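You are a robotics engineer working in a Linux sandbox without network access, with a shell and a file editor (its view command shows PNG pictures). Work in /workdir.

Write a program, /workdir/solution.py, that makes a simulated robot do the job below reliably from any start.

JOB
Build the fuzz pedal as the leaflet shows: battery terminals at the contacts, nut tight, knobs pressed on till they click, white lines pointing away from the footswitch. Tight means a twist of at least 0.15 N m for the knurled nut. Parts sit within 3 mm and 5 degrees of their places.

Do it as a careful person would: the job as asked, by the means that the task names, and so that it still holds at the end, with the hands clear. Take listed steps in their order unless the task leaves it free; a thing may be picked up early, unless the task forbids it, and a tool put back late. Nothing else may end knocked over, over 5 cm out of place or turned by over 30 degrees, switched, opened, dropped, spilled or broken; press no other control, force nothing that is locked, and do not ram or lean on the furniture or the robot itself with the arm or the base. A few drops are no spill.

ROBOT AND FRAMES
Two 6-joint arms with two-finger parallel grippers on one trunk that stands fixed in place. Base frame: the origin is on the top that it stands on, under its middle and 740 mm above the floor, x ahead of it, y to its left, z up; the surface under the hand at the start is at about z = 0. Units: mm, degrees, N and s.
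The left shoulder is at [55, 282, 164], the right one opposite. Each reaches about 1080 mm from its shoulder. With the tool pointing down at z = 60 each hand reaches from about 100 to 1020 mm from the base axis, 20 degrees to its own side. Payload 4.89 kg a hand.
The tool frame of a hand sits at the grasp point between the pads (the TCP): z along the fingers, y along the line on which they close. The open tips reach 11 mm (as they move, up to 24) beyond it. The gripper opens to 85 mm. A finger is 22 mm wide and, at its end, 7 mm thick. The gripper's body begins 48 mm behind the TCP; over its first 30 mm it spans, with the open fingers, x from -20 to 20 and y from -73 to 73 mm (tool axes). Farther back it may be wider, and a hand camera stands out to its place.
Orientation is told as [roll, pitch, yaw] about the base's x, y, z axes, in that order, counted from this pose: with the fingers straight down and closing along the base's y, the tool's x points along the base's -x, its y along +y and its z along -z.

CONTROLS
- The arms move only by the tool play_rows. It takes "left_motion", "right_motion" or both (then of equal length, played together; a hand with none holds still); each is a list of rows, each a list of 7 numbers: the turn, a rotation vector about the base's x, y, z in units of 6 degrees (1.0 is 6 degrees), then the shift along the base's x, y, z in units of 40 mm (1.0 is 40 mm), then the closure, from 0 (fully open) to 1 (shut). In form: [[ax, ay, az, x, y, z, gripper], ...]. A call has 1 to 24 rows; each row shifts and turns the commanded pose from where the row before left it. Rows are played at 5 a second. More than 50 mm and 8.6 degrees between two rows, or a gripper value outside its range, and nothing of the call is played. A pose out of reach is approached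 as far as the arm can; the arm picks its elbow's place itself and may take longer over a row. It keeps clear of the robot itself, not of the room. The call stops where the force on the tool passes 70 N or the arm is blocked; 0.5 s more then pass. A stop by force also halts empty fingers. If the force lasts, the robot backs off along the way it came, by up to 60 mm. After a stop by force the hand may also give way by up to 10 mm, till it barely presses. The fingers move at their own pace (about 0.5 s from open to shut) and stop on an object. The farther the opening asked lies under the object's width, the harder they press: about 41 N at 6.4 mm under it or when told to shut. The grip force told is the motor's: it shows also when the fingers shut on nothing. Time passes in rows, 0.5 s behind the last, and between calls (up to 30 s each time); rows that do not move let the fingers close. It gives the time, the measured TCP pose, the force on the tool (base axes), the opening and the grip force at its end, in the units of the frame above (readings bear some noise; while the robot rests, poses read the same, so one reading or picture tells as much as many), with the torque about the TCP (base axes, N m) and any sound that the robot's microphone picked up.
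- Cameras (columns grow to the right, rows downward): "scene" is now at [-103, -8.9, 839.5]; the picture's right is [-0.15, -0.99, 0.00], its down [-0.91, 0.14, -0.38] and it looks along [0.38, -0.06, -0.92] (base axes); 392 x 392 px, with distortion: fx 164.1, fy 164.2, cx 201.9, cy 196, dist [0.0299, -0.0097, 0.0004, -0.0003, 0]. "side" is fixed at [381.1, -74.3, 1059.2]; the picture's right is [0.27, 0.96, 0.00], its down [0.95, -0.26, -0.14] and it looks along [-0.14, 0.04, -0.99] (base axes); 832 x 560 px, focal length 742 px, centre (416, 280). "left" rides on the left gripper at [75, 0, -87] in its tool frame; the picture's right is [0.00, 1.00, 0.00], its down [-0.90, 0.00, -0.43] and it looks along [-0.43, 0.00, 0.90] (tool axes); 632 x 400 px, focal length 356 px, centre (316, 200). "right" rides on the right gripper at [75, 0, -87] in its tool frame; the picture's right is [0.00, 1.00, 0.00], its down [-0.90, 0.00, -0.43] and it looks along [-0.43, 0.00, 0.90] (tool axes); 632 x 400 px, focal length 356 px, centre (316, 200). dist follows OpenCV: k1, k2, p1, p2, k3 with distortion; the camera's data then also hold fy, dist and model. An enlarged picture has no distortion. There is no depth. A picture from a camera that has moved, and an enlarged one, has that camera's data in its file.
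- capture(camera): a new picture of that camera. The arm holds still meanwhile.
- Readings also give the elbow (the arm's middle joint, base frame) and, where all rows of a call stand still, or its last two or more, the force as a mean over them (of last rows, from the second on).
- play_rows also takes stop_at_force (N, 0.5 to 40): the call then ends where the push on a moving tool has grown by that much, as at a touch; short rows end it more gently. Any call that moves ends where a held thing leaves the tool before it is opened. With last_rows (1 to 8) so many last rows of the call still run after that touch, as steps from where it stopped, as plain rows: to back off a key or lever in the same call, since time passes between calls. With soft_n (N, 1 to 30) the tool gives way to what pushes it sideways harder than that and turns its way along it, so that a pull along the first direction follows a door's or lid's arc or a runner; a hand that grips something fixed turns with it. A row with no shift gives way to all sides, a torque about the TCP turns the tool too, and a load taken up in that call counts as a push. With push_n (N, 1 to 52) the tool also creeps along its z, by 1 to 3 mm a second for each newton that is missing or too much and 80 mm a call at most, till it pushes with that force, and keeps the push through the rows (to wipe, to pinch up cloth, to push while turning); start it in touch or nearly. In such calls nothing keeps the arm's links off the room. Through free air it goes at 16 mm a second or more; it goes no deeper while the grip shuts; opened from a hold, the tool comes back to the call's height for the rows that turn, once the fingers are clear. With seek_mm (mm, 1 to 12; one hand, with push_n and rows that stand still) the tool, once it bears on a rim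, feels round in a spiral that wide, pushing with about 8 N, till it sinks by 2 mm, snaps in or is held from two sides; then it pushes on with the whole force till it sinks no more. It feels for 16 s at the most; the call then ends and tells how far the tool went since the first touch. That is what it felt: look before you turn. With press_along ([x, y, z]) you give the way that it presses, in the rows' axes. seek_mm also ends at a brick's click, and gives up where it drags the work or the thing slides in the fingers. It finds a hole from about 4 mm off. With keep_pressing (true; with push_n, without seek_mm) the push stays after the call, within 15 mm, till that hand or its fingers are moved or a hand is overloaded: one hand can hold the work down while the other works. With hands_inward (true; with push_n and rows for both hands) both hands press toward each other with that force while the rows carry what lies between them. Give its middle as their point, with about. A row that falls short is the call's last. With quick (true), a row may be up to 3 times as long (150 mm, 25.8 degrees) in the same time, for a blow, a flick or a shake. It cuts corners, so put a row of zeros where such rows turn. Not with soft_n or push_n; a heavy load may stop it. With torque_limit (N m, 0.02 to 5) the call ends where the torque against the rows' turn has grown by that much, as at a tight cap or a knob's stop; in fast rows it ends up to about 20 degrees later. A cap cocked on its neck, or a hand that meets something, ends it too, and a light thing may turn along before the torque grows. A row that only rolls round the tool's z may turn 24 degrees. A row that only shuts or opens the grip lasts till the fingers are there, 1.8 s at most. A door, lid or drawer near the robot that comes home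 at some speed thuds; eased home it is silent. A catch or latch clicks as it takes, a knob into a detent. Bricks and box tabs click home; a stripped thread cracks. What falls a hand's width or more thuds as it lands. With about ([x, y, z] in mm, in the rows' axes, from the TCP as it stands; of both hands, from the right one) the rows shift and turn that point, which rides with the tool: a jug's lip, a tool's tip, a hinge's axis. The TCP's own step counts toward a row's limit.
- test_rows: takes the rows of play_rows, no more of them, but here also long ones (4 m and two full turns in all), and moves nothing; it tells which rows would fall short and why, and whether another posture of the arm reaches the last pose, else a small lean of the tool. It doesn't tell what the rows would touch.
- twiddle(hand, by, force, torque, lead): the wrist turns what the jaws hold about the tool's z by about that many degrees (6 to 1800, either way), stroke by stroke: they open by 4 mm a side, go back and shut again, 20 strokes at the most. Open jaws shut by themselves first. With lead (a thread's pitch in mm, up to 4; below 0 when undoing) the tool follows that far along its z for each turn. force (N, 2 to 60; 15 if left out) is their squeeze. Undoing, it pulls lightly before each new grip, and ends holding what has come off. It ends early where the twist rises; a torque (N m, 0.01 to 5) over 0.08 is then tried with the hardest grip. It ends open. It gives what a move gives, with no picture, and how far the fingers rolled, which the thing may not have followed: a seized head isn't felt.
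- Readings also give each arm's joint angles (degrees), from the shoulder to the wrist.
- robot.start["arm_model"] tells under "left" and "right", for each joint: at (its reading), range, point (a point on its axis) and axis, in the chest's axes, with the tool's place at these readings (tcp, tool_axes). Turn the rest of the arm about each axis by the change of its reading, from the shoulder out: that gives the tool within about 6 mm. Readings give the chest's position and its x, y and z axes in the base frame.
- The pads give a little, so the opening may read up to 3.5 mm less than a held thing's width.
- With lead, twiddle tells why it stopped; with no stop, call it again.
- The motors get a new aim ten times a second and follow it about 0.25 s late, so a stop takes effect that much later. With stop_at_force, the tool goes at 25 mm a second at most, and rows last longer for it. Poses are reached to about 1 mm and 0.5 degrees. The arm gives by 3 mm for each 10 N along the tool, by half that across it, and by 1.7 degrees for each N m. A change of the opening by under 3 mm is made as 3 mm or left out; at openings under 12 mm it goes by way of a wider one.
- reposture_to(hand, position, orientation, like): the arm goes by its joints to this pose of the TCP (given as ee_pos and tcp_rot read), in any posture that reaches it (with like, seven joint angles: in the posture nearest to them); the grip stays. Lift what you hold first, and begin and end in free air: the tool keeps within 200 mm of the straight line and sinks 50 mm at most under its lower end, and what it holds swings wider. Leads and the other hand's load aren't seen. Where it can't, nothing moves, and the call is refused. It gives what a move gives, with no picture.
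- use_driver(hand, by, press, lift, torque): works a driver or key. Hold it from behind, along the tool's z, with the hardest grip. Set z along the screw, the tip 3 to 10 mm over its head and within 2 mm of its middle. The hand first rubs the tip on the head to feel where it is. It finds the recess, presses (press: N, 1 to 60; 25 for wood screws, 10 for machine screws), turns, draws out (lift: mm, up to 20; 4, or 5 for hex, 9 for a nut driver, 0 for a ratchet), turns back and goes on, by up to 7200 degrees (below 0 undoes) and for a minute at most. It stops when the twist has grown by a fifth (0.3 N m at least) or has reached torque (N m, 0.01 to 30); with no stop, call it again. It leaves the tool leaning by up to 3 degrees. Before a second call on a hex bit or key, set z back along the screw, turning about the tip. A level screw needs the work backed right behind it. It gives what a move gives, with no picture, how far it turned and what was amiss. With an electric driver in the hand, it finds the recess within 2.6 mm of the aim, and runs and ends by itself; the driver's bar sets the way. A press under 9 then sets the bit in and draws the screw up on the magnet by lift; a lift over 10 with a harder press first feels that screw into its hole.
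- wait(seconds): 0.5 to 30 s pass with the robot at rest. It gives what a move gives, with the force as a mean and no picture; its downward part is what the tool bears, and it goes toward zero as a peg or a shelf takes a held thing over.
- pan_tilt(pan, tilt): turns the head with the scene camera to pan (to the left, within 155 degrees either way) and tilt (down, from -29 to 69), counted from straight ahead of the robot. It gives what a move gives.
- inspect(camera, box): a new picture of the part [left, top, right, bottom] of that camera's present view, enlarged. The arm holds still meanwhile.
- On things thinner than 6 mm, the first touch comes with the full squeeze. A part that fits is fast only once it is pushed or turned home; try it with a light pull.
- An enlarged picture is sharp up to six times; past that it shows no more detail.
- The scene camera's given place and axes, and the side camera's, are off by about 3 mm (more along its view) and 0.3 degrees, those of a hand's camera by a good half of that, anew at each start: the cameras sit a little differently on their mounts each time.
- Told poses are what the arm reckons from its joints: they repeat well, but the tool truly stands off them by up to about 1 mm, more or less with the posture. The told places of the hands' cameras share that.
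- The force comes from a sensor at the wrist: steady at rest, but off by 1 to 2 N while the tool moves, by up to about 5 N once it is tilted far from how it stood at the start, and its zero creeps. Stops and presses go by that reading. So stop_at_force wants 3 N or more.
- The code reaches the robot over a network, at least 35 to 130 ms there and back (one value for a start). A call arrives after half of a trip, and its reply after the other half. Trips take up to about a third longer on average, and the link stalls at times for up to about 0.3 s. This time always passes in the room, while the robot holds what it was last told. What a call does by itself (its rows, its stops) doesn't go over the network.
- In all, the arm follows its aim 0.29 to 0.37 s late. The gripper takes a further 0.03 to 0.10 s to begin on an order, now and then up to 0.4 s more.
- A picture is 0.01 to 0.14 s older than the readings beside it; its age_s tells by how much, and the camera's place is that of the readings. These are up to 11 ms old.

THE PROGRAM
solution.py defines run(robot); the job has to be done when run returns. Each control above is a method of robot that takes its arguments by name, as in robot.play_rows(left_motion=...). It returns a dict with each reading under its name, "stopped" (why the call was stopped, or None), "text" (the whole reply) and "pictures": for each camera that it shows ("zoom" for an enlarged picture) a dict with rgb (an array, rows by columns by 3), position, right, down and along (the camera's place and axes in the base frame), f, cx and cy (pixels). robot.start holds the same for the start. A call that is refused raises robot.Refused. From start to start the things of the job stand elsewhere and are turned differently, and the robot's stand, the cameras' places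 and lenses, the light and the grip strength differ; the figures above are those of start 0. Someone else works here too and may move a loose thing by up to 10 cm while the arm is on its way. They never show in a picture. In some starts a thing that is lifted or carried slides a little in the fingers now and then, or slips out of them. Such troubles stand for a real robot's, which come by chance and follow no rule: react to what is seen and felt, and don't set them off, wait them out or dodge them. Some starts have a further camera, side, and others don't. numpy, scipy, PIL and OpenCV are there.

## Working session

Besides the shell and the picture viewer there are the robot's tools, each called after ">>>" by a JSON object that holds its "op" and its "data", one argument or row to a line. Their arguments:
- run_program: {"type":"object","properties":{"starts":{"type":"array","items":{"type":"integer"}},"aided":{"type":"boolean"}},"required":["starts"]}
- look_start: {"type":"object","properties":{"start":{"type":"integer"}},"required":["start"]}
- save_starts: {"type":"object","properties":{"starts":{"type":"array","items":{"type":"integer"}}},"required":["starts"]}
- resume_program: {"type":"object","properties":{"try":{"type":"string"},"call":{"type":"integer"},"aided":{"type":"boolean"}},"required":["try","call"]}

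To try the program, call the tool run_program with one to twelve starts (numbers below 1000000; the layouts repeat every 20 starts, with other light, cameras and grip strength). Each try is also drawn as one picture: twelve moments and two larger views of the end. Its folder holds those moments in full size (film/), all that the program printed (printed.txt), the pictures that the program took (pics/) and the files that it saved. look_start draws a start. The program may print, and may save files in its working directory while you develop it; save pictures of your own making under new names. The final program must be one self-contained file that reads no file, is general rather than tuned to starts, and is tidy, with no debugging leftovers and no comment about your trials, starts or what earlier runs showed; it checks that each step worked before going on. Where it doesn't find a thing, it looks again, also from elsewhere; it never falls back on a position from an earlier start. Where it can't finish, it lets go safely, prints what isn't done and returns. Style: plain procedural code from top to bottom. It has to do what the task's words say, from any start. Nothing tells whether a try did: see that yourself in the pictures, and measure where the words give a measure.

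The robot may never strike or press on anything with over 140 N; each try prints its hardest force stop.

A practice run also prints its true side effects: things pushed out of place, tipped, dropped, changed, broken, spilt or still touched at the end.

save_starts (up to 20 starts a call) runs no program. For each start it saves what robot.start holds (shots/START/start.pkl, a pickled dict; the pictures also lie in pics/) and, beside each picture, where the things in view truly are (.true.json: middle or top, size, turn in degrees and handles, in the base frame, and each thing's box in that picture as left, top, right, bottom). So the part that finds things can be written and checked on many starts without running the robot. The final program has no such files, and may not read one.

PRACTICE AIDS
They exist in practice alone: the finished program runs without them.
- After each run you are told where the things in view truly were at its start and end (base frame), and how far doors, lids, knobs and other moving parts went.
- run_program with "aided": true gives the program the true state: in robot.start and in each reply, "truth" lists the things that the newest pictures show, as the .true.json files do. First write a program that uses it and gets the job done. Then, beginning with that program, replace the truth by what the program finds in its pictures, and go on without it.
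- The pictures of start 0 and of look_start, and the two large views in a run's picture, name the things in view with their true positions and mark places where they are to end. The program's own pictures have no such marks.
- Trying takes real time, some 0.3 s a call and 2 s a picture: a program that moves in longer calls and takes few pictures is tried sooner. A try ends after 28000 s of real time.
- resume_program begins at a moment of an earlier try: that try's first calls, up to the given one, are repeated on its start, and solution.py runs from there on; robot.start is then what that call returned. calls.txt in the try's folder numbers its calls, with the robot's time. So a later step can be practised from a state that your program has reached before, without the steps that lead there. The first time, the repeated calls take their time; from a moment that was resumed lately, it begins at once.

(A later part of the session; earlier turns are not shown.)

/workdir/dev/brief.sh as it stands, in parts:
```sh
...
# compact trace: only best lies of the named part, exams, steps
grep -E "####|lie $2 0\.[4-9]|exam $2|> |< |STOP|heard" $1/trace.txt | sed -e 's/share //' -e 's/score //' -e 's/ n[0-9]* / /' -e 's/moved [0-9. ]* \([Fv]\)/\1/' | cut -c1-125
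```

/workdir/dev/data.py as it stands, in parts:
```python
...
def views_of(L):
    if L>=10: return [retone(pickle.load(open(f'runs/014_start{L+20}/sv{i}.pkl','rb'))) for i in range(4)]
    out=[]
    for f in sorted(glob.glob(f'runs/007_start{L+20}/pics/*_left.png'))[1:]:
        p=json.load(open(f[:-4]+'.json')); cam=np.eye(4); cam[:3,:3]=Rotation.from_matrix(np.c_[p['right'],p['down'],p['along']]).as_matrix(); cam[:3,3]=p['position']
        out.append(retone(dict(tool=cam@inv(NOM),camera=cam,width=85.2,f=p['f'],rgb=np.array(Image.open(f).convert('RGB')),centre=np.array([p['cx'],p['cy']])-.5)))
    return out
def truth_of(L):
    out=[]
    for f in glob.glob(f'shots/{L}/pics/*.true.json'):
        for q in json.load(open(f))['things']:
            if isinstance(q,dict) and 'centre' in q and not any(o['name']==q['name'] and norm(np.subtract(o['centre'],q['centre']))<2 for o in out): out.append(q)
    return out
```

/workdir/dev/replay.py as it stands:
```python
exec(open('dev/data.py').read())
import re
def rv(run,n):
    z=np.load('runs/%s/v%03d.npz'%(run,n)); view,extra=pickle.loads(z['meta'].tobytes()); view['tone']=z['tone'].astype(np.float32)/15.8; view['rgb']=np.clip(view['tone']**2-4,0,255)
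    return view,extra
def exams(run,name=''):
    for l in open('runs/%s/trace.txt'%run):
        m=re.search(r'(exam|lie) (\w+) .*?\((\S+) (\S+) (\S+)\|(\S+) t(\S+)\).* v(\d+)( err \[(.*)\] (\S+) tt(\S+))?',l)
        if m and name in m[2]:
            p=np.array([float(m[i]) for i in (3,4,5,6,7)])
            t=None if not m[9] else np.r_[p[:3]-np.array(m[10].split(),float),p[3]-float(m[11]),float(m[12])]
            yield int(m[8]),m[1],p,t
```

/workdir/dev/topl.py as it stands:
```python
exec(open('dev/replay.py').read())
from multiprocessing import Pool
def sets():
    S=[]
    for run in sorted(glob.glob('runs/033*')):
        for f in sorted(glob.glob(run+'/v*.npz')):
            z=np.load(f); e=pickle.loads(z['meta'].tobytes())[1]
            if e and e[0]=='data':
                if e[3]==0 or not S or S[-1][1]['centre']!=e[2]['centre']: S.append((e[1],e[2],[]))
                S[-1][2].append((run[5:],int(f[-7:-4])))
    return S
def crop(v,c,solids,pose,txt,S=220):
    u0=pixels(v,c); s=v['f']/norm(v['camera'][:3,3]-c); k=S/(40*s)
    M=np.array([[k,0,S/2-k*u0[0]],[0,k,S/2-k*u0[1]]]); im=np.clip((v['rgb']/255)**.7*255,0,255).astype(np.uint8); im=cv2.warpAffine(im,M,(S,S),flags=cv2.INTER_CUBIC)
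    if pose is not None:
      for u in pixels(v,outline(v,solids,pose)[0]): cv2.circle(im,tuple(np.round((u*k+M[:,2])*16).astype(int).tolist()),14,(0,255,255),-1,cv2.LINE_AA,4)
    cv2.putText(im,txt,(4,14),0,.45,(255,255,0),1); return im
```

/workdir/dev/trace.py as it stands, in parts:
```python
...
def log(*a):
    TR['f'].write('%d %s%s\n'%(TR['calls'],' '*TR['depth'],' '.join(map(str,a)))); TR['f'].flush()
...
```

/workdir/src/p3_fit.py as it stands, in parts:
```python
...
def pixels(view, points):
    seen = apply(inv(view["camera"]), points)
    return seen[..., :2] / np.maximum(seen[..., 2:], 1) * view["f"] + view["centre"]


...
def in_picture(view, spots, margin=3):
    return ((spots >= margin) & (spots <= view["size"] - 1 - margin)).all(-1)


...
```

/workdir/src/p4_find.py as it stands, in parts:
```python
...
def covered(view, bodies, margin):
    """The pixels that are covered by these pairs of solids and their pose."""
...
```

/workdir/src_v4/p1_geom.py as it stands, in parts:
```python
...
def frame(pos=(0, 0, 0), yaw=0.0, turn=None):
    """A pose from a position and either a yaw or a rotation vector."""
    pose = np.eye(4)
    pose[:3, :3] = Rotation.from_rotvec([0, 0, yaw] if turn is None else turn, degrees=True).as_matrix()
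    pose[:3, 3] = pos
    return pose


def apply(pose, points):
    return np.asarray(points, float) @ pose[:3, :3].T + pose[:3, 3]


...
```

>>> {"op": "run_program", "data": {
  "starts": [40,43,44,47,49,51,54,58],
  "aided": true
}}

```text
start 40: the program ran to its end; ended at 306 s after 397 calls; force stops 0; side effects: none; picture: runs/037_start40/film.png
truly, at the start (base frame, mm): pedal chassis middle [277.0, -37.0, 29.0], turned -11.0 degrees; block battery middle [227.0, 186.0, 9.0], turned 108.0 degrees; circuit board middle [384.0, 74.0, 15.0], turned -56.0 degrees; pedal shell middle [137.0, 34.0, 16.0], turned -29.0 degrees; knurled nut middle [404.0, 171.0, 5.0], turned 60.0 degrees; pointer knob middle [108.0, -238.0, 8.0], turned 43.0 degrees; pointer knob middle [210.0, -210.0, 8.0], turned 67.0 degrees; pointer knob middle [317.0, -127.0, 8.0], turned -83.0 degrees; pedal leaflet middle [564.0, -8.0, 133.0], turned -89.0 degrees; pickup cover middle [328.0, 420.0, 10.0], turned -87.0 degrees; board rest middle [253.0, 95.0, 8.0], turned -90.0 degrees; pickup leaflet middle [577.0, 610.0, 133.0], turned -90.0 degrees; steel pole middle [243.0, 360.0, 17.0], turned -90.0 degrees
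truly, at the end (base frame, mm): pedal chassis middle [277.0, -37.0, 29.0], turned -11.0 degrees; block battery middle [280.0, -17.0, 15.0], turned -11.0 degrees; circuit board middle [281.0, -17.0, 40.0], turned -12.0 degrees; pedal shell middle [273.0, -24.0, 44.0], turned -21.0 degrees; knurled nut middle [404.0, 171.0, 5.0], turned 60.0 degrees; pointer knob middle [108.0, -238.0, 8.0], turned 43.0 degrees; pointer knob middle [210.0, -210.0, 8.0], turned 67.0 degrees; pointer knob middle [317.0, -127.0, 8.0], turned -83.0 degrees; pedal leaflet middle [564.0, -8.0, 133.0], turned -89.0 degrees; board rest middle [253.0, 95.0, 8.0], turned -90.0 degrees
Not done: shell, nut, knob, knob, knob.
None
calls 397 clock 306 cpu 37 real 318

start 43: the program ran to its end; ended at 1132 s after 1039 calls; force stops 0; side effects: none; picture: runs/037_start43/film.png
truly, at the start (base frame, mm): pedal chassis middle [415.0, -68.0, 29.0], turned -79.0 degrees; block battery middle [159.0, 101.0, 9.0], turned -52.0 degrees; circuit board middle [411.0, 224.0, 15.0], turned -88.0 degrees; pedal shell middle [178.0, -135.0, 16.0], turned -95.0 degrees; knurled nut middle [220.0, 300.0, 5.0], turned 92.0 degrees; pointer knob middle [267.0, -121.0, 8.0], turned -106.0 degrees; pointer knob middle [300.0, -77.0, 8.0], turned -11.0 degrees; pointer knob middle [519.0, -224.0, 8.0], turned 143.0 degrees; pedal leaflet middle [627.0, 20.0, 133.0], turned -90.0 degrees; pickup cover middle [378.0, 470.0, 10.0], turned -87.0 degrees; pickup leaflet middle [627.0, 660.0, 133.0], turned -90.0 degrees; steel pole middle [293.0, 410.0, 17.0], turned -90.0 degrees; steel pole middle [293.0, 440.0, 17.0], turned -90.0 degrees; steel pole middle [293.0, 470.0, 17.0],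 turned -90.0 degrees; steel pole middle [293.0, 500.0, 17.0], turned -90.0 degrees; steel pole middle [253.0, 410.0, 17.0], turned -90.0 degrees
truly, at the end (base frame, mm): pedal chassis middle [416.0, -67.0, 29.0], turned -81.0 degrees; block battery middle [436.0, -63.0, 15.0], turned -81.0 degrees; circuit board middle [437.0, -63.0, 40.0], turned -81.0 degrees; pedal shell middle [416.0, -67.0, 22.0], turned -81.0 degrees; knurled nut middle [379.0, -73.0, 43.0], turned -80.0 degrees; pointer knob middle [424.0, -65.0, 50.0], turned -81.0 degrees; pointer knob middle [456.0, -75.0, 50.0], turned -81.0 degrees; pointer knob middle [452.0, -46.0, 50.0], turned -80.0 degrees; board rest middle [303.0, 145.0, 8.0], turned -90.0 degrees; pedal leaflet middle [630.0, 17.0, 133.0], turned -89.0 degrees
The pedal is built.
nut past placed 22
calls 1039 clock 1132 cpu 78 real 1020

start 44: the program ran to its end; ended at 132 s after 210 calls; force stops 0; side effects: none; picture: runs/037_start44/film.png
truly, at the start (base frame, mm): pedal chassis middle [187.0, -138.0, 29.0], turned 135.0 degrees; block battery middle [289.0, 192.0, 9.0], turned 141.0 degrees; circuit board middle [376.0, -139.0, 15.0], turned 3.0 degrees; pedal shell middle [375.0, -9.0, 16.0], turned 151.0 degrees; knurled nut middle [366.0, 251.0, 5.0], turned -110.0 degrees; pointer knob middle [290.0, -207.0, 8.0], turned -133.0 degrees; pointer knob middle [403.0, -332.0, 8.0], turned -94.0 degrees; pointer knob middle [334.0, -218.0, 8.0], turned -35.0 degrees; pedal leaflet middle [635.0, -14.0, 133.0], turned -90.0 degrees; board rest middle [303.0, 95.0, 8.0], turned -90.0 degrees
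truly, at the end (base frame, mm): pedal chassis middle [187.0, -138.0, 29.0], turned 135.0 degrees; block battery middle [251.0, 68.0, 17.0], turned 131.0 degrees; circuit board middle [376.0, -139.0, 15.0], turned 3.0 degrees; pedal shell middle [375.0, -9.0, 16.0], turned 151.0 degrees; knurled nut middle [366.0, 251.0, 5.0], turned -110.0 degrees; pointer knob middle [290.0, -207.0, 8.0], turned -133.0 degrees; pointer knob middle [403.0, -332.0, 8.0], turned -94.0 degrees; pointer knob middle [334.0, -218.0, 8.0], turned -35.0 degrees; board rest middle [303.0, 95.0, 8.0], turned -90.0 degrees; pedal leaflet middle [635.0, -14.0, 133.0], turned -90.0 degrees
Not done: battery, board, shell, nut, knob, knob, knob.
None
calls 210 clock 132 cpu 23 real 157

start 47: the program ran to its end; ended at 800 s after 918 calls; force stops 0; side effects: none; picture: runs/037_start47/film.png
truly, at the start (base frame, mm): pedal chassis middle [393.0, -126.0, 29.0], turned -78.0 degrees; block battery middle [201.0, 165.0, 9.0], turned -49.0 degrees; circuit board middle [421.0, 210.0, 15.0], turned 64.0 degrees; pedal shell middle [242.0, -63.0, 16.0], turned 100.0 degrees; knurled nut middle [340.0, -23.0, 5.0], turned 92.0 degrees; pointer knob middle [151.0, -294.0, 8.0], turned -23.0 degrees; pointer knob middle [266.0, -223.0, 8.0], turned -3.0 degrees; pointer knob middle [373.0, -254.0, 8.0], turned 132.0 degrees; pedal leaflet middle [596.0, -15.0, 133.0], turned -94.0 degrees; board rest middle [303.0, 45.0, 8.0], turned -90.0 degrees; pickup cover middle [378.0, 370.0, 10.0], turned -87.0 degrees; steel pole middle [293.0, 310.0, 17.0], turned -90.0 degrees; steel pole middle [293.0, 340.0, 17.0], turned -90.0 degrees
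truly, at the end (base frame, mm): pedal chassis middle [392.0, -127.0, 29.0], turned -78.0 degrees; block battery middle [412.0, -122.0, 15.0], turned -79.0 degrees; circuit board middle [413.0, -122.0, 40.0], turned -78.0 degrees; pedal shell middle [367.0, -53.0, 23.0], turned -24.0 degrees; knurled nut middle [340.0, -23.0, 5.0], turned 92.0 degrees; pointer knob middle [151.0, -294.0, 8.0], turned -23.0 degrees; pointer knob middle [266.0, -223.0, 8.0], turned -3.0 degrees; pointer knob middle [373.0, -254.0, 8.0], turned 132.0 degrees; board rest middle [303.0, 45.0, 8.0], turned -90.0 degrees; pedal leaflet middle [596.0, -15.0, 133.0], turned -94.0 degrees
Not done: shell, nut, knob, knob, knob.
None
calls 918 clock 800 cpu 95 real 741

start 49: the program ran to its end; ended at 965 s after 815 calls; force stops 0; side effects: none; picture: runs/037_start49/film.png
truly, at the start (base frame, mm): pedal chassis middle [149.0, -253.0, 29.0], turned -88.0 degrees; block battery middle [275.0, 245.0, 9.0], turned 103.0 degrees; circuit board middle [160.0, -130.0, 15.0], turned 16.0 degrees; pedal shell middle [320.0, 27.0, 16.0], turned -170.0 degrees; knurled nut middle [513.0, 234.0, 5.0], turned -105.0 degrees; pointer knob middle [276.0, -85.0, 8.0], turned -110.0 degrees; pointer knob middle [312.0, -206.0, 8.0], turned 15.0 degrees; pointer knob middle [414.0, -95.0, 8.0], turned 84.0 degrees; pedal leaflet middle [578.0, -19.0, 133.0], turned -97.0 degrees; board rest middle [303.0, 145.0, 8.0], turned -90.0 degrees
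truly, at the end (base frame, mm): pedal chassis middle [152.0, -255.0, 29.0], turned -89.0 degrees; block battery middle [172.0, -255.0, 15.0], turned -89.0 degrees; circuit board middle [172.0, -254.0, 40.0], turned -89.0 degrees; pedal shell middle [152.0, -255.0, 22.0], turned -89.0 degrees; knurled nut middle [114.0, -256.0, 43.0], turned -60.0 degrees; pointer knob middle [159.0, -255.0, 50.0], turned -88.0 degrees; pointer knob middle [190.0, -269.0, 50.0], turned -89.0 degrees; pointer knob middle [189.0, -239.0, 50.0], turned -89.0 degrees; pedal leaflet middle [578.0, -19.0, 133.0], turned -97.0 degrees; board rest middle [303.0, 145.0, 8.0], turned -90.0 degrees
The pedal is built.
nut past placed 20
calls 815 clock 965 cpu 64 real 867

start 51: the program ran to its end; ended at 784 s after 742 calls; force stops 1, the hardest at 70 N; side effects: none; picture: runs/037_start51/film.png
truly, at the start (base frame, mm): pedal chassis middle [197.0, 38.0, 29.0], turned 16.0 degrees; block battery middle [51.0, 213.0, 9.0], turned -162.0 degrees; circuit board middle [411.0, 146.0, 15.0], turned 25.0 degrees; pedal shell middle [402.0, 28.0, 16.0], turned -5.0 degrees; knurled nut middle [422.0, 243.0, 5.0], turned -66.0 degrees; pointer knob middle [320.0, -133.0, 8.0], turned 1.0 degrees; pointer knob middle [289.0, -90.0, 8.0], turned -162.0 degrees; pointer knob middle [280.0, -21.0, 8.0], turned 173.0 degrees; pedal leaflet middle [581.0, 88.0, 133.0], turned -85.0 degrees; pickup cover middle [378.0, 470.0, 10.0], turned -87.0 degrees; steel pole middle [293.0, 410.0, 17.0], turned -90.0 degrees; steel pole middle [293.0, 440.0, 17.0], turned -90.0 degrees; steel pole middle [293.0, 470.0, 17.0], turned -90.0 degrees; pickup leaflet middle [627.0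, 660.0, 133.0], turned -90.0 degrees; steel pole middle [293.0, 500.0, 17.0], turned -90.0 degrees; steel pole middle [293.0, 530.0, 17.0], turned -90.0 degrees
truly, at the end (base frame, mm): pedal chassis middle [200.0, 36.0, 29.0], turned 17.0 degrees; block battery middle [195.0, 55.0, 15.0], turned 17.0 degrees; circuit board middle [194.0, 55.0, 40.0], turned 17.0 degrees; pedal shell middle [201.0, 35.0, 22.0], turned 17.0 degrees; knurled nut middle [211.0, -1.0, 43.0], turned -158.0 degrees; pointer knob middle [175.0, 67.0, 50.0], turned 17.0 degrees; pointer knob middle [198.0, 43.0, 50.0], turned 17.0 degrees; pointer knob middle [231.0, -3.0, 47.0], turned 95.0 degrees; pedal leaflet middle [581.0, 88.0, 133.0], turned -85.0 degrees; board rest middle [303.0, 145.0, 8.0], turned -90.0 degrees
Not done: knob.
nut past placed 22
calls 742 clock 784 cpu 54 real 745

start 54: the program ran to its end; ended at 551 s after 603 calls; force stops 0; side effects: none; picture: runs/037_start54/film.png
truly, at the start (base frame, mm): pedal chassis middle [348.0, -74.0, 29.0], turned 178.0 degrees; block battery middle [294.0, 185.0, 9.0], turned 136.0 degrees; circuit board middle [252.0, -17.0, 22.0], turned 29.0 degrees; pedal shell middle [429.0, -289.0, 16.0], turned 91.0 degrees; knurled nut middle [318.0, 85.0, 5.0], turned -150.0 degrees; pointer knob middle [105.0, -54.0, 8.0], turned -28.0 degrees; pointer knob middle [260.0, -101.0, 8.0], turned 37.0 degrees; pointer knob middle [385.0, -192.0, 8.0], turned -87.0 degrees; pedal leaflet middle [533.0, 34.0, 133.0], turned -94.0 degrees; pickup cover middle [328.0, 420.0, 10.0], turned -87.0 degrees; steel pole middle [243.0, 360.0, 17.0], turned -90.0 degrees; steel pole middle [243.0, 390.0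, 17.0], turned -90.0 degrees; steel pole middle [243.0, 420.0, 17.0], turned -90.0 degrees; steel pole middle [203.0, 360.0, 17.0], turned -90.0 degrees; board rest middle [210.0, 41.0, 8.0], turned -100.0 degrees; steel pole middle [203.0, 390.0, 17.0], turned -90.0 degrees
truly, at the end (base frame, mm): pedal chassis middle [348.0, -74.0, 29.0], turned 178.0 degrees; block battery middle [348.0, -94.0, 15.0], turned 178.0 degrees; circuit board middle [348.0, -95.0, 40.0], turned 178.0 degrees; pedal shell middle [348.0, -74.0, 22.0], turned 179.0 degrees; knurled nut middle [352.0, -65.0, 43.0], turned 59.0 degrees; pointer knob middle [105.0, -54.0, 8.0], turned -28.0 degrees; pointer knob middle [260.0, -101.0, 8.0], turned 37.0 degrees; pointer knob middle [385.0, -192.0, 8.0], turned -87.0 degrees; pedal leaflet middle [533.0, 34.0, 133.0], turned -94.0 degrees; board rest middle [210.0, 41.0, 8.0], turned -100.0 degrees
Not done: nut, knob, knob, knob.
nut past placed 0
calls 603 clock 551 cpu 61 real 545

start 58: the program ran to its end; ended at 127 s after 190 calls; force stops 0; side effects: none; picture: runs/037_start58/film.png
truly, at the start (base frame, mm): pedal chassis middle [333.0, 55.0, 29.0], turned 72.0 degrees; block battery middle [295.0, 225.0, 9.0], turned 148.0 degrees; circuit board middle [364.0, -97.0, 15.0], turned 175.0 degrees; pedal shell middle [136.0, 77.0, 16.0], turned -118.0 degrees; knurled nut middle [403.0, 260.0, 5.0], turned -45.0 degrees; pointer knob middle [269.0, -145.0, 8.0], turned 17.0 degrees; pointer knob middle [269.0, -50.0, 8.0], turned 62.0 degrees; pointer knob middle [414.0, -36.0, 8.0], turned 98.0 degrees; pedal leaflet middle [614.0, 111.0, 133.0], turned -87.0 degrees; board rest middle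 [303.0, 145.0, 8.0], turned -90.0 degrees; pickup cover middle [378.0, 470.0, 10.0], turned -87.0 degrees; steel pole middle [293.0, 410.0, 17.0], turned -90.0 degrees; steel pole middle [293.0, 440.0, 17.0], turned -90.0 degrees; steel pole middle [253.0, 410.0, 17.0], turned -90.0 degrees; steel pole middle [293.0, 470.0, 17.0], turned -90.0 degrees; steel pole middle [253.0, 440.0, 17.0], turned -90.0 degrees
truly, at the end (base frame, mm): pedal chassis middle [333.0, 55.0, 29.0], turned 72.0 degrees; block battery middle [315.0, 117.0, 12.0], turned 92.0 degrees; circuit board middle [364.0, -97.0, 15.0], turned 175.0 degrees; pedal shell middle [136.0, 77.0, 16.0], turned -118.0 degrees; knurled nut middle [403.0, 260.0, 5.0], turned -45.0 degrees; pointer knob middle [269.0, -145.0, 8.0], turned 17.0 degrees; pointer knob middle [269.0, -50.0, 8.0], turned 62.0 degrees; pointer knob middle [414.0, -36.0, 8.0], turned 98.0 degrees; board rest middle [303.0, 149.0, 8.0], turned -89.0 degrees; pedal leaflet middle [614.0, 111.0, 133.0], turned -87.0 degrees
Not done: battery, board, shell, nut, knob, knob, knob.
None
calls 190 clock 127 cpu 18 real 141
```

```bash
cd /workdir && for s in 40 43 44 47 49 51 54 58; do echo == $s; grep -E "####|study|> shift_part|> install" runs/037_start$s/trace.txt | sed -e 's/t=[0-9]*//' -e 's/(.*|0.0 t0.0) $//' | cut -c1-110 | awk '{k=$0; sub(/^[0-9]+ +/,"",k); if(k!=p) print; p=k}' | head -32; done
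```

```text
== 40
40 > install battery 
57   #### dropped battery row 5 of 17
105  study battery (247.1 132.7 0.0|83.5 t0.0) calls 16 err [ 0.9 -0.2 -0.2] -0.5 tt0
137 > install board 
150   #### dropped board row 2 of 8
253 > install shell 
266   #### dropped shell row 6 of 9
294   #### missing chassis [([277.0, -37.0, 29.0], -11.0, 0)]
294   #### missing knob [([108.0, -238.0, 8.0], 43.0, 0), ([210.0, -210.0, 8.0], 67.0, 0), ([317.0, -127.0, 8.
348  #### missing chassis [([277.0, -37.0, 29.0], -11.0, 0)]
== 43
36 > install battery 
53   #### dropped battery row 2 of 11
104  study battery (164.0 98.2 0.0|-48.1 t0.0) calls 20 err [-0.1  1.  -0.2] -0.1 tt0
160  study battery (205.7 16.9 0.0|-47.8 t0.0) calls 20 err [-0.4  0.7 -0.2] 0.2 tt0
230  study battery (298.4 10.7 17.2|130.0 t180.0) calls 15 err [ 0.6 -0.6 -0.5] 58.0 tt180
230  > shift_part battery -79.0697206251705 
291  study battery (298.4 5.3 13.3|-107.0 t90.0) calls 15 err [0.2 0.3 0.3] -29.0 tt90
291  > shift_part battery -79.0697206251705 
333  #### missing nut [([220.0, 300.0, 5.0], 92.0, 0)]
349  study battery (305.1 19.0 0.0|-106.7 t0.0) calls 16 err [ 0.3  1.6 -0.2] 0.3 tt0
379 > install board 
392   #### dropped board row 6 of 12
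452 > install shell 
465   #### dropped shell row 5 of 10
495  #### missing knob [([267.0, -121.0, 8.0], -106.0, 0), ([300.0, -77.0, 8.0], -11.0, 0), ([519.0, -224.0, 8
526 > install nut 
543   #### dropped nut row 12 of 14
587  study nut (408.4 -14.0 0.0|6.0 t0.0) calls 16 err [-0.6  0.  -0.5] -23.0 tt0
718 > install knob 
731   #### dropped knob row 5 of 11
777  study knob (518.7 -224.0 0.0|143.1 t0.0) calls 19 err [-0.3  0.   0.3] 0.1 tt0
794  study knob (266.5 -120.8 0.0|-105.7 t0.0) calls 17 err [-0.5  0.2  0.3] 0.3 tt0
810  study knob (363.0 -17.2 8.4|67.7 t90.0) calls 16 err [-0.1  0.1 -0.6] 90.7 tt90
850 > install knob 
890  > shift_part knob -80.91084328898569 
938  study knob (208.6 -90.8 8.4|69.0 t90.0) calls 13 err [-0.4 -0.5  0.4] 90.0 tt90
938  > shift_part knob -80.91084328898569 
997  study knob (204.8 -98.3 0.0|-34.4 t0.0) calls 20 err [-0.2  0.7  0.3] -0.4 tt0
== 44
42 > install battery 
59   #### dropped battery row 5 of 13
97  #### missing battery [([251.0, 68.0, 17.0], 131.0, 24)]
== 47
42 > install battery 
59   #### dropped battery row 6 of 11
106  study battery (270.5 108.4 17.2|92.4 t180.0) calls 15 err [ 0.7 -0.1 -0.5] -21.6 tt180
106  > shift_part battery -78.38059371549387 
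182  study battery (274.1 104.2 13.3|-68.1 t90.0) calls 20 err [ 1.  -0.2  0.3] -157.1 tt90
182  > shift_part battery -78.38059371549387 
251  study battery (270.1 118.0 0.0|-68.0 t0.0) calls 21 err [ 0.2  0.4 -0.2] -0.0 tt0
319  study battery (220.0 107.6 0.0|-67.9 t0.0) calls 21 err [ 0.1  1.1 -0.2] 0.1 tt0
349 > install board 
362   #### dropped board row 15 of 20
423 > install shell 
437   #### dropped shell row 18 of 24
754  > shift_part shell -78.13353620603525 
== 49
39 > install battery 
57   #### dropped battery row 16 of 24
108  study battery (190.2 -12.0 0.0|-4.7 t0.0) calls 20 err [ 0.3  0.3 -0.2] 0.3 tt0
139 > install board 
152   #### dropped board row 4 of 16
256 > install shell 
269   #### dropped shell row 10 of 13
331 > install nut 
344   #### dropped nut row 4 of 19
389  study nut (462.0 170.8 -0.0|-156.0 t0.0) calls 16 err [ 1.  -0.2 -0.5] -49.0 tt0
540 > install knob 
553   #### dropped knob row 5 of 16
596  study knob (415.1 -94.5 0.0|84.8 t0.0) calls 16 err [1.1 0.5 0.3] 0.8 tt0
617  study knob (277.5 -84.7 0.0|-110.0 t0.0) calls 21 err [1.5 0.3 0.3] 0.0 tt0
636  study knob (275.4 -234.4 8.4|-84.6 t90.0) calls 19 err [ 1.1  0.4 -0.6] -90.6 tt90
676 > install knob 
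716  > shift_part knob -88.80936859901706 
772  study knob (276.5 -243.4 -0.0|-3.6 t0.0) calls 20 err [ 0.5 -0.4  0.2] -0.6 tt0
== 51
37 > install battery 
62   #### dropped battery row 6 of 24
115  study battery (85.5 180.0 0.0|164.3 t0.0) calls 21 err [-0.9 -0.2 -0.2] 0.3 tt0
145 > install board 
158   #### dropped board row 1 of 7
218 > install shell 
231   #### dropped shell row 4 of 6
328 > install nut 
341   #### dropped nut row 4 of 10
386  study nut (360.7 185.5 -0.0|84.0 t0.0) calls 16 err [ 0.7 -0.5 -0.5] 152.0 tt0
535 > install knob 
548   #### dropped knob row 12 of 22
575  #### missing knob [([320.0, -133.0, 8.0], 1.0, 0), ([289.0, -90.0, 8.0], -162.0, 0), ([231.0, -3.0, 47.0]
595  study knob (320.1 -132.7 0.0|0.5 t0.0) calls 20 err [0.1 0.3 0.3] -0.5 tt0
615  study knob (289.3 -89.9 0.0|-161.6 t0.0) calls 20 err [0.3 0.1 0.3] 0.4 tt0
656 > install knob 
716  #### missing knob [([175.0, 67.0, 50.0], 17.0, 0), ([198.0, 43.0, 50.0], 17.0, 0), ([231.0, -3.0, 47.0], 
== 54
39 > install battery 
56   #### dropped battery row 8 of 10
105  study battery (407.0 39.5 17.2|-113.2 t180.0) calls 15 err [ 0.4 -0.4 -0.5] 37.8 tt180
105  > shift_part battery 178.4337929370361 
163  study battery (331.5 38.8 13.2|74.6 t90.0) calls 15 err [-0.  -0.3  0.2] -134.4 tt90
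163  > shift_part battery 178.4337929370361 
229  study battery (390.9 84.2 -0.0|120.5 t0.0) calls 16 err [-0.1 -1.5 -0.3] -0.5 tt0
263 > install board 
276   #### dropped board row 6 of 23
340 > install shell 
353   #### dropped shell row 2 of 13
453 > install nut 
467   #### dropped nut row 21 of 24
497  #### missing nut [([352.0, -65.0, 43.0], 59.0, 0)]
== 58
37 > install battery 
54   #### dropped battery row 7 of 12
86  #### missing battery [([315.0, 117.0, 12.0], 92.0, 15)]
```

```bash
cd /workdir && cat > /tmp/t4.py <<'EOF'
exec(open('dev/topl.py').read())
cases=[(44,59,(251,68,17)),(58,54,(315,117,12)),(40,266,(273,-24,44)),(47,437,(367,-53,23)),(51,548,(231,-3,47)),(54,467,(352,-65,43))]
rows=[]
for s,c,p in cases:
    run='037_start%d'%s; ns=[int(l.split()[-1][1:]) for l in open('runs/%s/trace.txt'%run) if ' whole ' in l and int(l.split()[0])>c][:6]
    ims=[]
    for n in ns:
        v,_=rv(run,n); u=pixels(v,np.array(p,float))
        if in_picture(v,u,20):
            k=2.0; M=np.array([[k,0,140-k*u[0]],[0,k,140-k*u[1]]]); ims.append(cv2.warpAffine(np.clip((v['rgb']/255)**.7*255,0,255).astype(np.uint8),M,(280,280),flags=cv2.INTER_CUBIC))
    print(s,ns,len(ims)); rows.append(np.hstack((ims+[ims[0]*0]*3)[:3]))
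cv2.imwrite('/tmp/m1.png',np.vstack([np.hstack(rows[i:i+2]) for i in (0,2,4)])[:,:,::-1])
# colour of the battery's body against the bench
for L in range(20):
    t=[q for q in truth_of(L) if q['name']=='block battery'][0]; pose=frame((*t['centre'][:2],0),t['yaw']); out=[]
    for v in views_of(L):
        pts=apply(pose,[(x,y,17.2) for x in (-10,10) for y in (-20,-14,-2,4)]); u=pixels(v,pts)
        if not in_picture(v,u).all(): continue
        sight=~covered(v,v['own'],1.5); logs=2*np.log(v['tone']); blue=logs[...,2]-logs[...,0]
        logs=logs-np.median(logs[sight&(blue>np.percentile(blue[sight],80)-0.25)],axis=0)
        ui=u.round().astype(int)
        if not sight[ui[:,1],ui[:,0]].all(): continue
        l=np.median(logs[ui[:,1],ui[:,0]],0); out.append('(%.2f %.2f %.2f)'%(l[2]-l[0],1.5*(l[1]-l.mean()),l.mean()))
    print(L,*out)
EOF
python3 /tmp/t4.py
```

```text
44 [27, 36, 39, 40, 44, 45] 4
58 [22, 28, 31, 32, 34, 35] 4
40 [97, 98, 100, 103, 106, 108] 6
47 [161, 167, 169, 170, 171, 172] 5
51 [153, 156, 158, 159, 160, 161] 4
54 [161, 163, 168, 170, 171, 172] 5
0 (0.16 -0.10 -0.45)
1 (0.02 -0.11 -0.14) (0.26 -0.11 -0.42)
2 (0.26 -0.11 -0.49) (0.32 -0.11 -0.64)
3 (0.11 -0.10 -0.23) (0.27 -0.08 -0.33)
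4 (0.10 -0.06 -0.46) (0.24 -0.11 -0.66)
5 (0.06 -0.08 -0.43)
6 (0.12 -0.11 -0.15) (0.31 -0.12 -0.42)
7 (0.06 -0.09 -0.24) (0.31 -0.10 -0.76)
8 (0.10 -0.12 -0.04) (0.14 -0.12 -0.27) (0.31 -0.14 -0.41)
9 (0.02 -0.10 -0.55) (0.11 -0.10 -0.69)
10 (0.38 -0.12 -0.40) (0.41 -0.13 -0.39) (0.39 -0.10 -0.34)
11 (0.19 -0.12 -0.37)
12 (0.10 -0.10 -0.62) (0.16 -0.07 -0.52)
13 (0.13 -0.09 -0.28)
14 (0.22 -0.10 -0.42) (0.25 -0.13 -0.68)
15 (0.16 -0.08 -0.59)
16 (0.17 -0.09 -0.72)
17 (0.24 -0.11 -0.23) (0.14 -0.09 0.01)
18 (0.10 -0.11 -0.53) (0.19 -0.10 -0.74)
19 (0.33 -0.13 -0.34) (0.23 -0.11 -0.38)
```

View /tmp/m1.png

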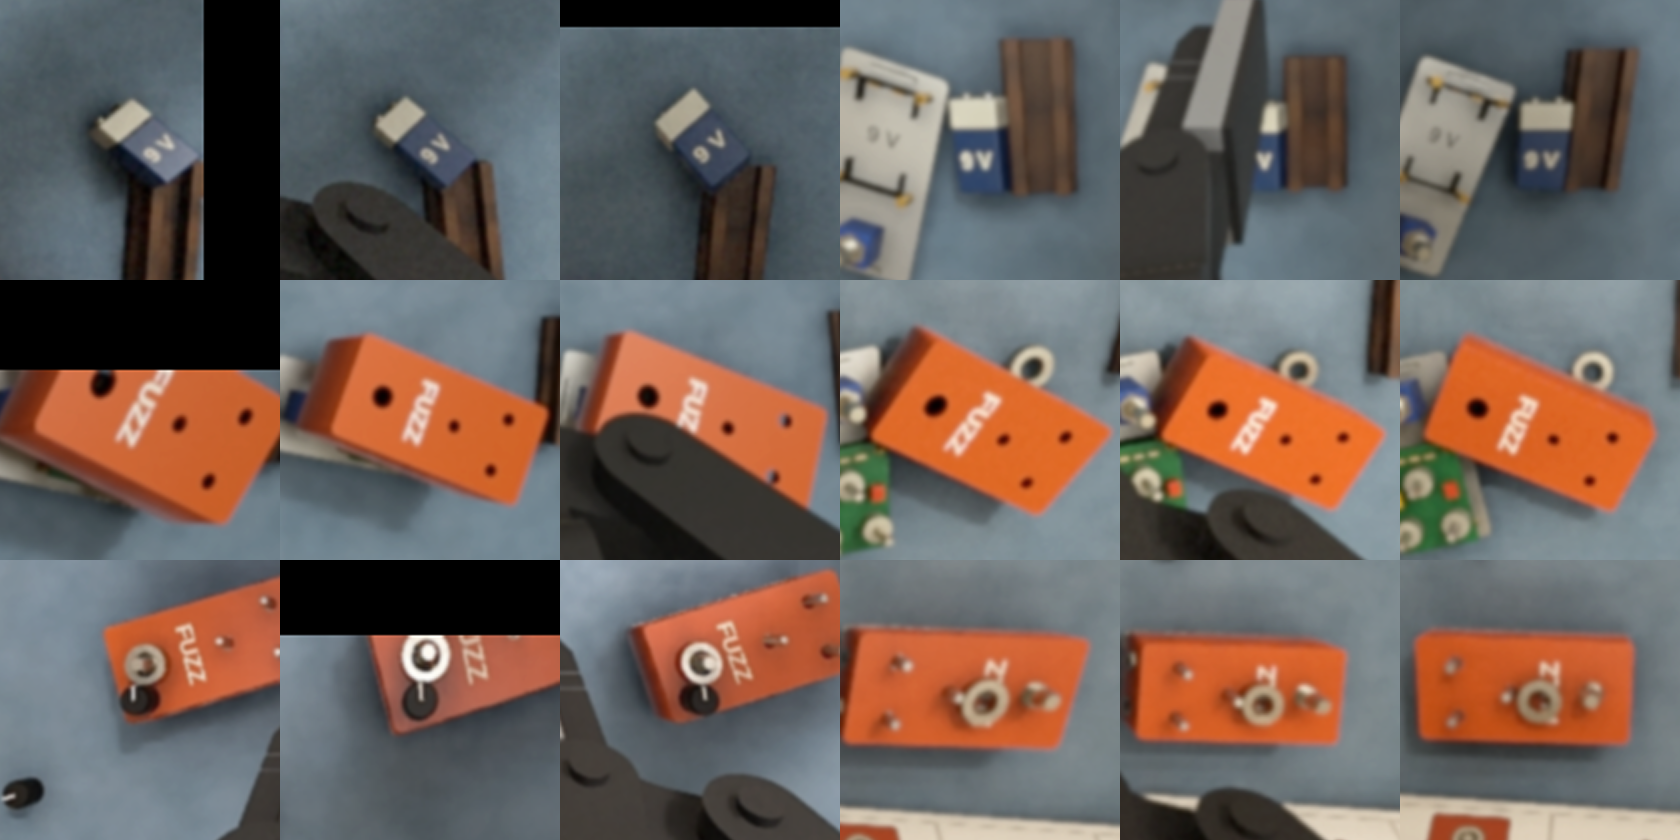

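```bash
cd /workdir; ls; wc -l src/*.py; cat src/p1_geom.py
```

```text
__pycache__
build.sh
dev
pics
runs
shots
solution.py
src
src_v1
src_v2
src_v3
src_v4
start0
  138 src/p1_geom.py
  273 src/p2_motion.py
  226 src/p3_fit.py
  333 src/p4_find.py
  511 src/p5_task.py
 1481 total
"""Build the fuzz pedal: battery, circuit board, shell, knurled nut and three knobs.

The parts are found with the hand cameras, first by colour and then by fitting their outlines.
Lengths are in mm, angles in degrees, forces in N, and poses are 4 x 4 matrices. The pedal's own
frame has its origin under the middle of the chassis, y away from the footswitch and z up.
"""
import cv2
import numpy as np
from numpy.linalg import inv, norm
from scipy.spatial import cKDTree
from scipy.spatial.distance import cdist
from scipy.spatial.transform import Rotation


# ---------------------------------------------------------------------------------------------
# Poses and solids
# ---------------------------------------------------------------------------------------------

RED, GREEN, BLUE, NAVY, GOLD, PALE, DARK = np.array([
    (0.8, -0.45, -0.4), (-0.4, 0.8, -0.45), (-0.7, -0.5, 0.5), (0.9, -2.6, 1.7), (0.7, 0.0, -0.7), (0.8, 0.55, 0.2), (-0.65, -0.65, -0.4)])


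def frame(pos=(0, 0, 0), yaw=0.0, turn=None):
    """A pose from a position and either a yaw or a rotation vector."""
    pose = np.eye(4)
    pose[:3, :3] = Rotation.from_rotvec([0, 0, yaw] if turn is None else turn, degrees=True).as_matrix()
    pose[:3, 3] = pos
    return pose


def apply(pose, points):
    return np.asarray(points, float) @ pose[:3, :3].T + pose[:3, 3]


def turn_of(pose):
    return Rotation.from_matrix(pose[:3, :3]).as_rotvec(degrees=True)


def yaw_of(pose):
    return np.degrees(np.arctan2(pose[1, 0] - pose[0, 1], pose[0, 0] + pose[1, 1]))


def tilt_of(pose):
    return np.degrees(np.arccos(np.clip(pose[2, 2], -1, 1)))


def gap(a, b):
    """The distance and the angle between two poses."""
    return norm(a[:3, 3] - b[:3, 3]), norm(turn_of(inv(a) @ b))


def raised(pose, height):
    return frame((0, 0, height)) @ pose


def wrap(angle):
    return (angle + 180) % 360 - 180


def block(x, y, hx, hy, z0, z1, tint=PALE, corner=0.0, bevel=0.0, weight=1.0, hole=False, lid=False, foot=True):
    """An upright prism over a rounded rectangle, or a hole of that shape.

    tint is the way in which its colour stands out, and its outline counts with that weight in a
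    fit. With lid, the whole rim of its top shows in a picture; without foot, its lower rim does not.
    """
    corner = max(corner, bevel)
    count = int(corner * 1.6) + 2
    arc = (np.arange(count) + 0.5) / count * np.pi / 2
    spokes = np.c_[np.cos(arc), np.sin(arc)]
    rim, normals = [], []
    for quarter, (a, b) in enumerate([(hx, hy), (hy, hx)] * 2):
        turn = frame(yaw=90 * quarter)[:2, :2].T
        n = int(min(2 * (b - corner) / 0.9, 40))
        side = np.c_[np.full(n, a - bevel), ((np.arange(n) + 0.5) / max(n, 1) * 2 - 1) * (b - corner)]
        rim += [side @ turn, ([a - corner, b - corner] + (corner - bevel) * spokes) @ turn]
        normals += [np.tile([1.0, 0.0], (n, 1)) @ turn, spokes @ turn]
    normals = np.vstack(normals)
    return dict(mid=np.array([x, y, (z0 + z1) / 2]), half=np.array([hx, hy, (z1 - z0) / 2]), tint=tint, corner=corner,
                bevel=bevel, weight=weight, hole=hole, lid=lid, foot=foot, rim=np.vstack(rim) + [x, y],
                normals=-normals if hole else normals, used=(np.abs(normals).max(1) > 0.9999) | (corner >= 1.5))


def rod(x, y, radius, z0, z1, tint=PALE, **looks):
    return block(x, y, radius, radius, z0, z1, tint, corner=radius, **looks)


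def shifted(solids, by):
    return [dict(s, mid=s["mid"] + by, rim=s["rim"] + by[:2]) for s in solids]


def skin(solids):
    """Points over the sides of the solids, to keep clear of."""
    points = []
    for s in solids:
        if not s["hole"]:
            rim = (s["rim"] + s["bevel"] * s["normals"])[::2]
            for z in s["mid"][2] + s["half"][2] * np.linspace(1, -1, int(s["half"][2] / 4) + 2):
                points.append(np.c_[rim, np.full(len(rim), z)])
    return np.vstack(points)


# ---------------------------------------------------------------------------------------------
# The parts
# ---------------------------------------------------------------------------------------------

SWITCH_Y = -38.0
POTS = [(0, -13), (-15, 17), (15, 17)]

SHAPES = {
    "chassis": [block(0, 0, 29, 60, 3, 5.6, corner=4, lid=True, foot=False),
                block(0, SWITCH_Y, 10, 10, 5.6, 34, BLUE, bevel=0.8, foot=False),
                rod(0, SWITCH_Y, 8.5, 34, 36.1, weight=0),
                rod(0, SWITCH_Y, 6, 36.1, 46, foot=False),
                rod(0, SWITCH_Y, 4.85, 46, 56.2, foot=False),
                rod(0, SWITCH_Y, 4, 56.2, 58, weight=0),
                block(0, -6.9, 14, 1.2, 5.6, 14.7, DARK),
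                block(0, 48.9, 14, 1.2, 5.6, 14.7, DARK, weight=0.3),
                *[block(x, y, 1.2, 6.8, 5.6, 14.7, DARK) for x in (-15.2, 15.2) for y in (-1.3, 43.3)],
                *[rod(x, y, 2.86, 5.6, 24.6, GOLD, foot=False) for x in (-20, 20) for y in (-7, 49)],
                *[rod(x, y, 1.6, 24.6, 29.9, GOLD, foot=False) for x, y in ((-20, -7), (20, 49))]],
    "battery": [block(0, -7.27, 13.25, 16.97, 0, 17.2, NAVY, bevel=1),
                block(0, 16.97, 13.25, 7.27, 0, 17.2, bevel=1),
                *[block(x, 25.5, 3.6, 1.25, 5, 12, weight=0) for x in (-6.4, 6.4)]],
    "board": [block(0, 0, 25, 33, 0, 1.6, GREEN, corner=2, lid=True, foot=False),
              *[rod(x, y, 2, 0, 1.6, -GREEN, hole=True, lid=True, foot=False) for x, y in ((-20, -28), (20, 28))],
              *[rod(x, y, 8, 1.6, 10.6, lid=True, foot=False) for x, y in POTS],
              *[rod(x, y, 3, 10.6, 27.6, foot=False) for x, y in POTS],
              *[rod(x, y, 2.4, 27.6, 29.2, weight=0) for x, y in POTS],
              *[block(x, y, 3.5, 4.5, 1.6, 6.6, tint, bevel=0.6)
                for x, y, tint in ((-17, -4, RED), (17, -4, GOLD), (17, -18, DARK))]],
    "shell": [block(0, 0, 29, 60, 0, 33, RED, corner=4, bevel=0.3, foot=False),
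              rod(0, SWITCH_Y, 6.5, 30.5, 33, -RED, hole=True),
              *[rod(x, y + 21, 3.8, 30.5, 33, -RED, hole=True) for x, y in POTS]],
    "nut": [rod(0, 0, 11.6, 0, 9.2, lid=True, foot=False),
            rod(0, 0, 6.7, 8.7, 9.2, DARK, hole=True, lid=True, foot=False)],
    "knob": [rod(0, 0, 8.38, 0, 16.3, DARK, bevel=1),
             block(0, 3.8, 1.05, 3.8, 16.4, 16.7, lid=True, foot=False, weight=3)],
}
```

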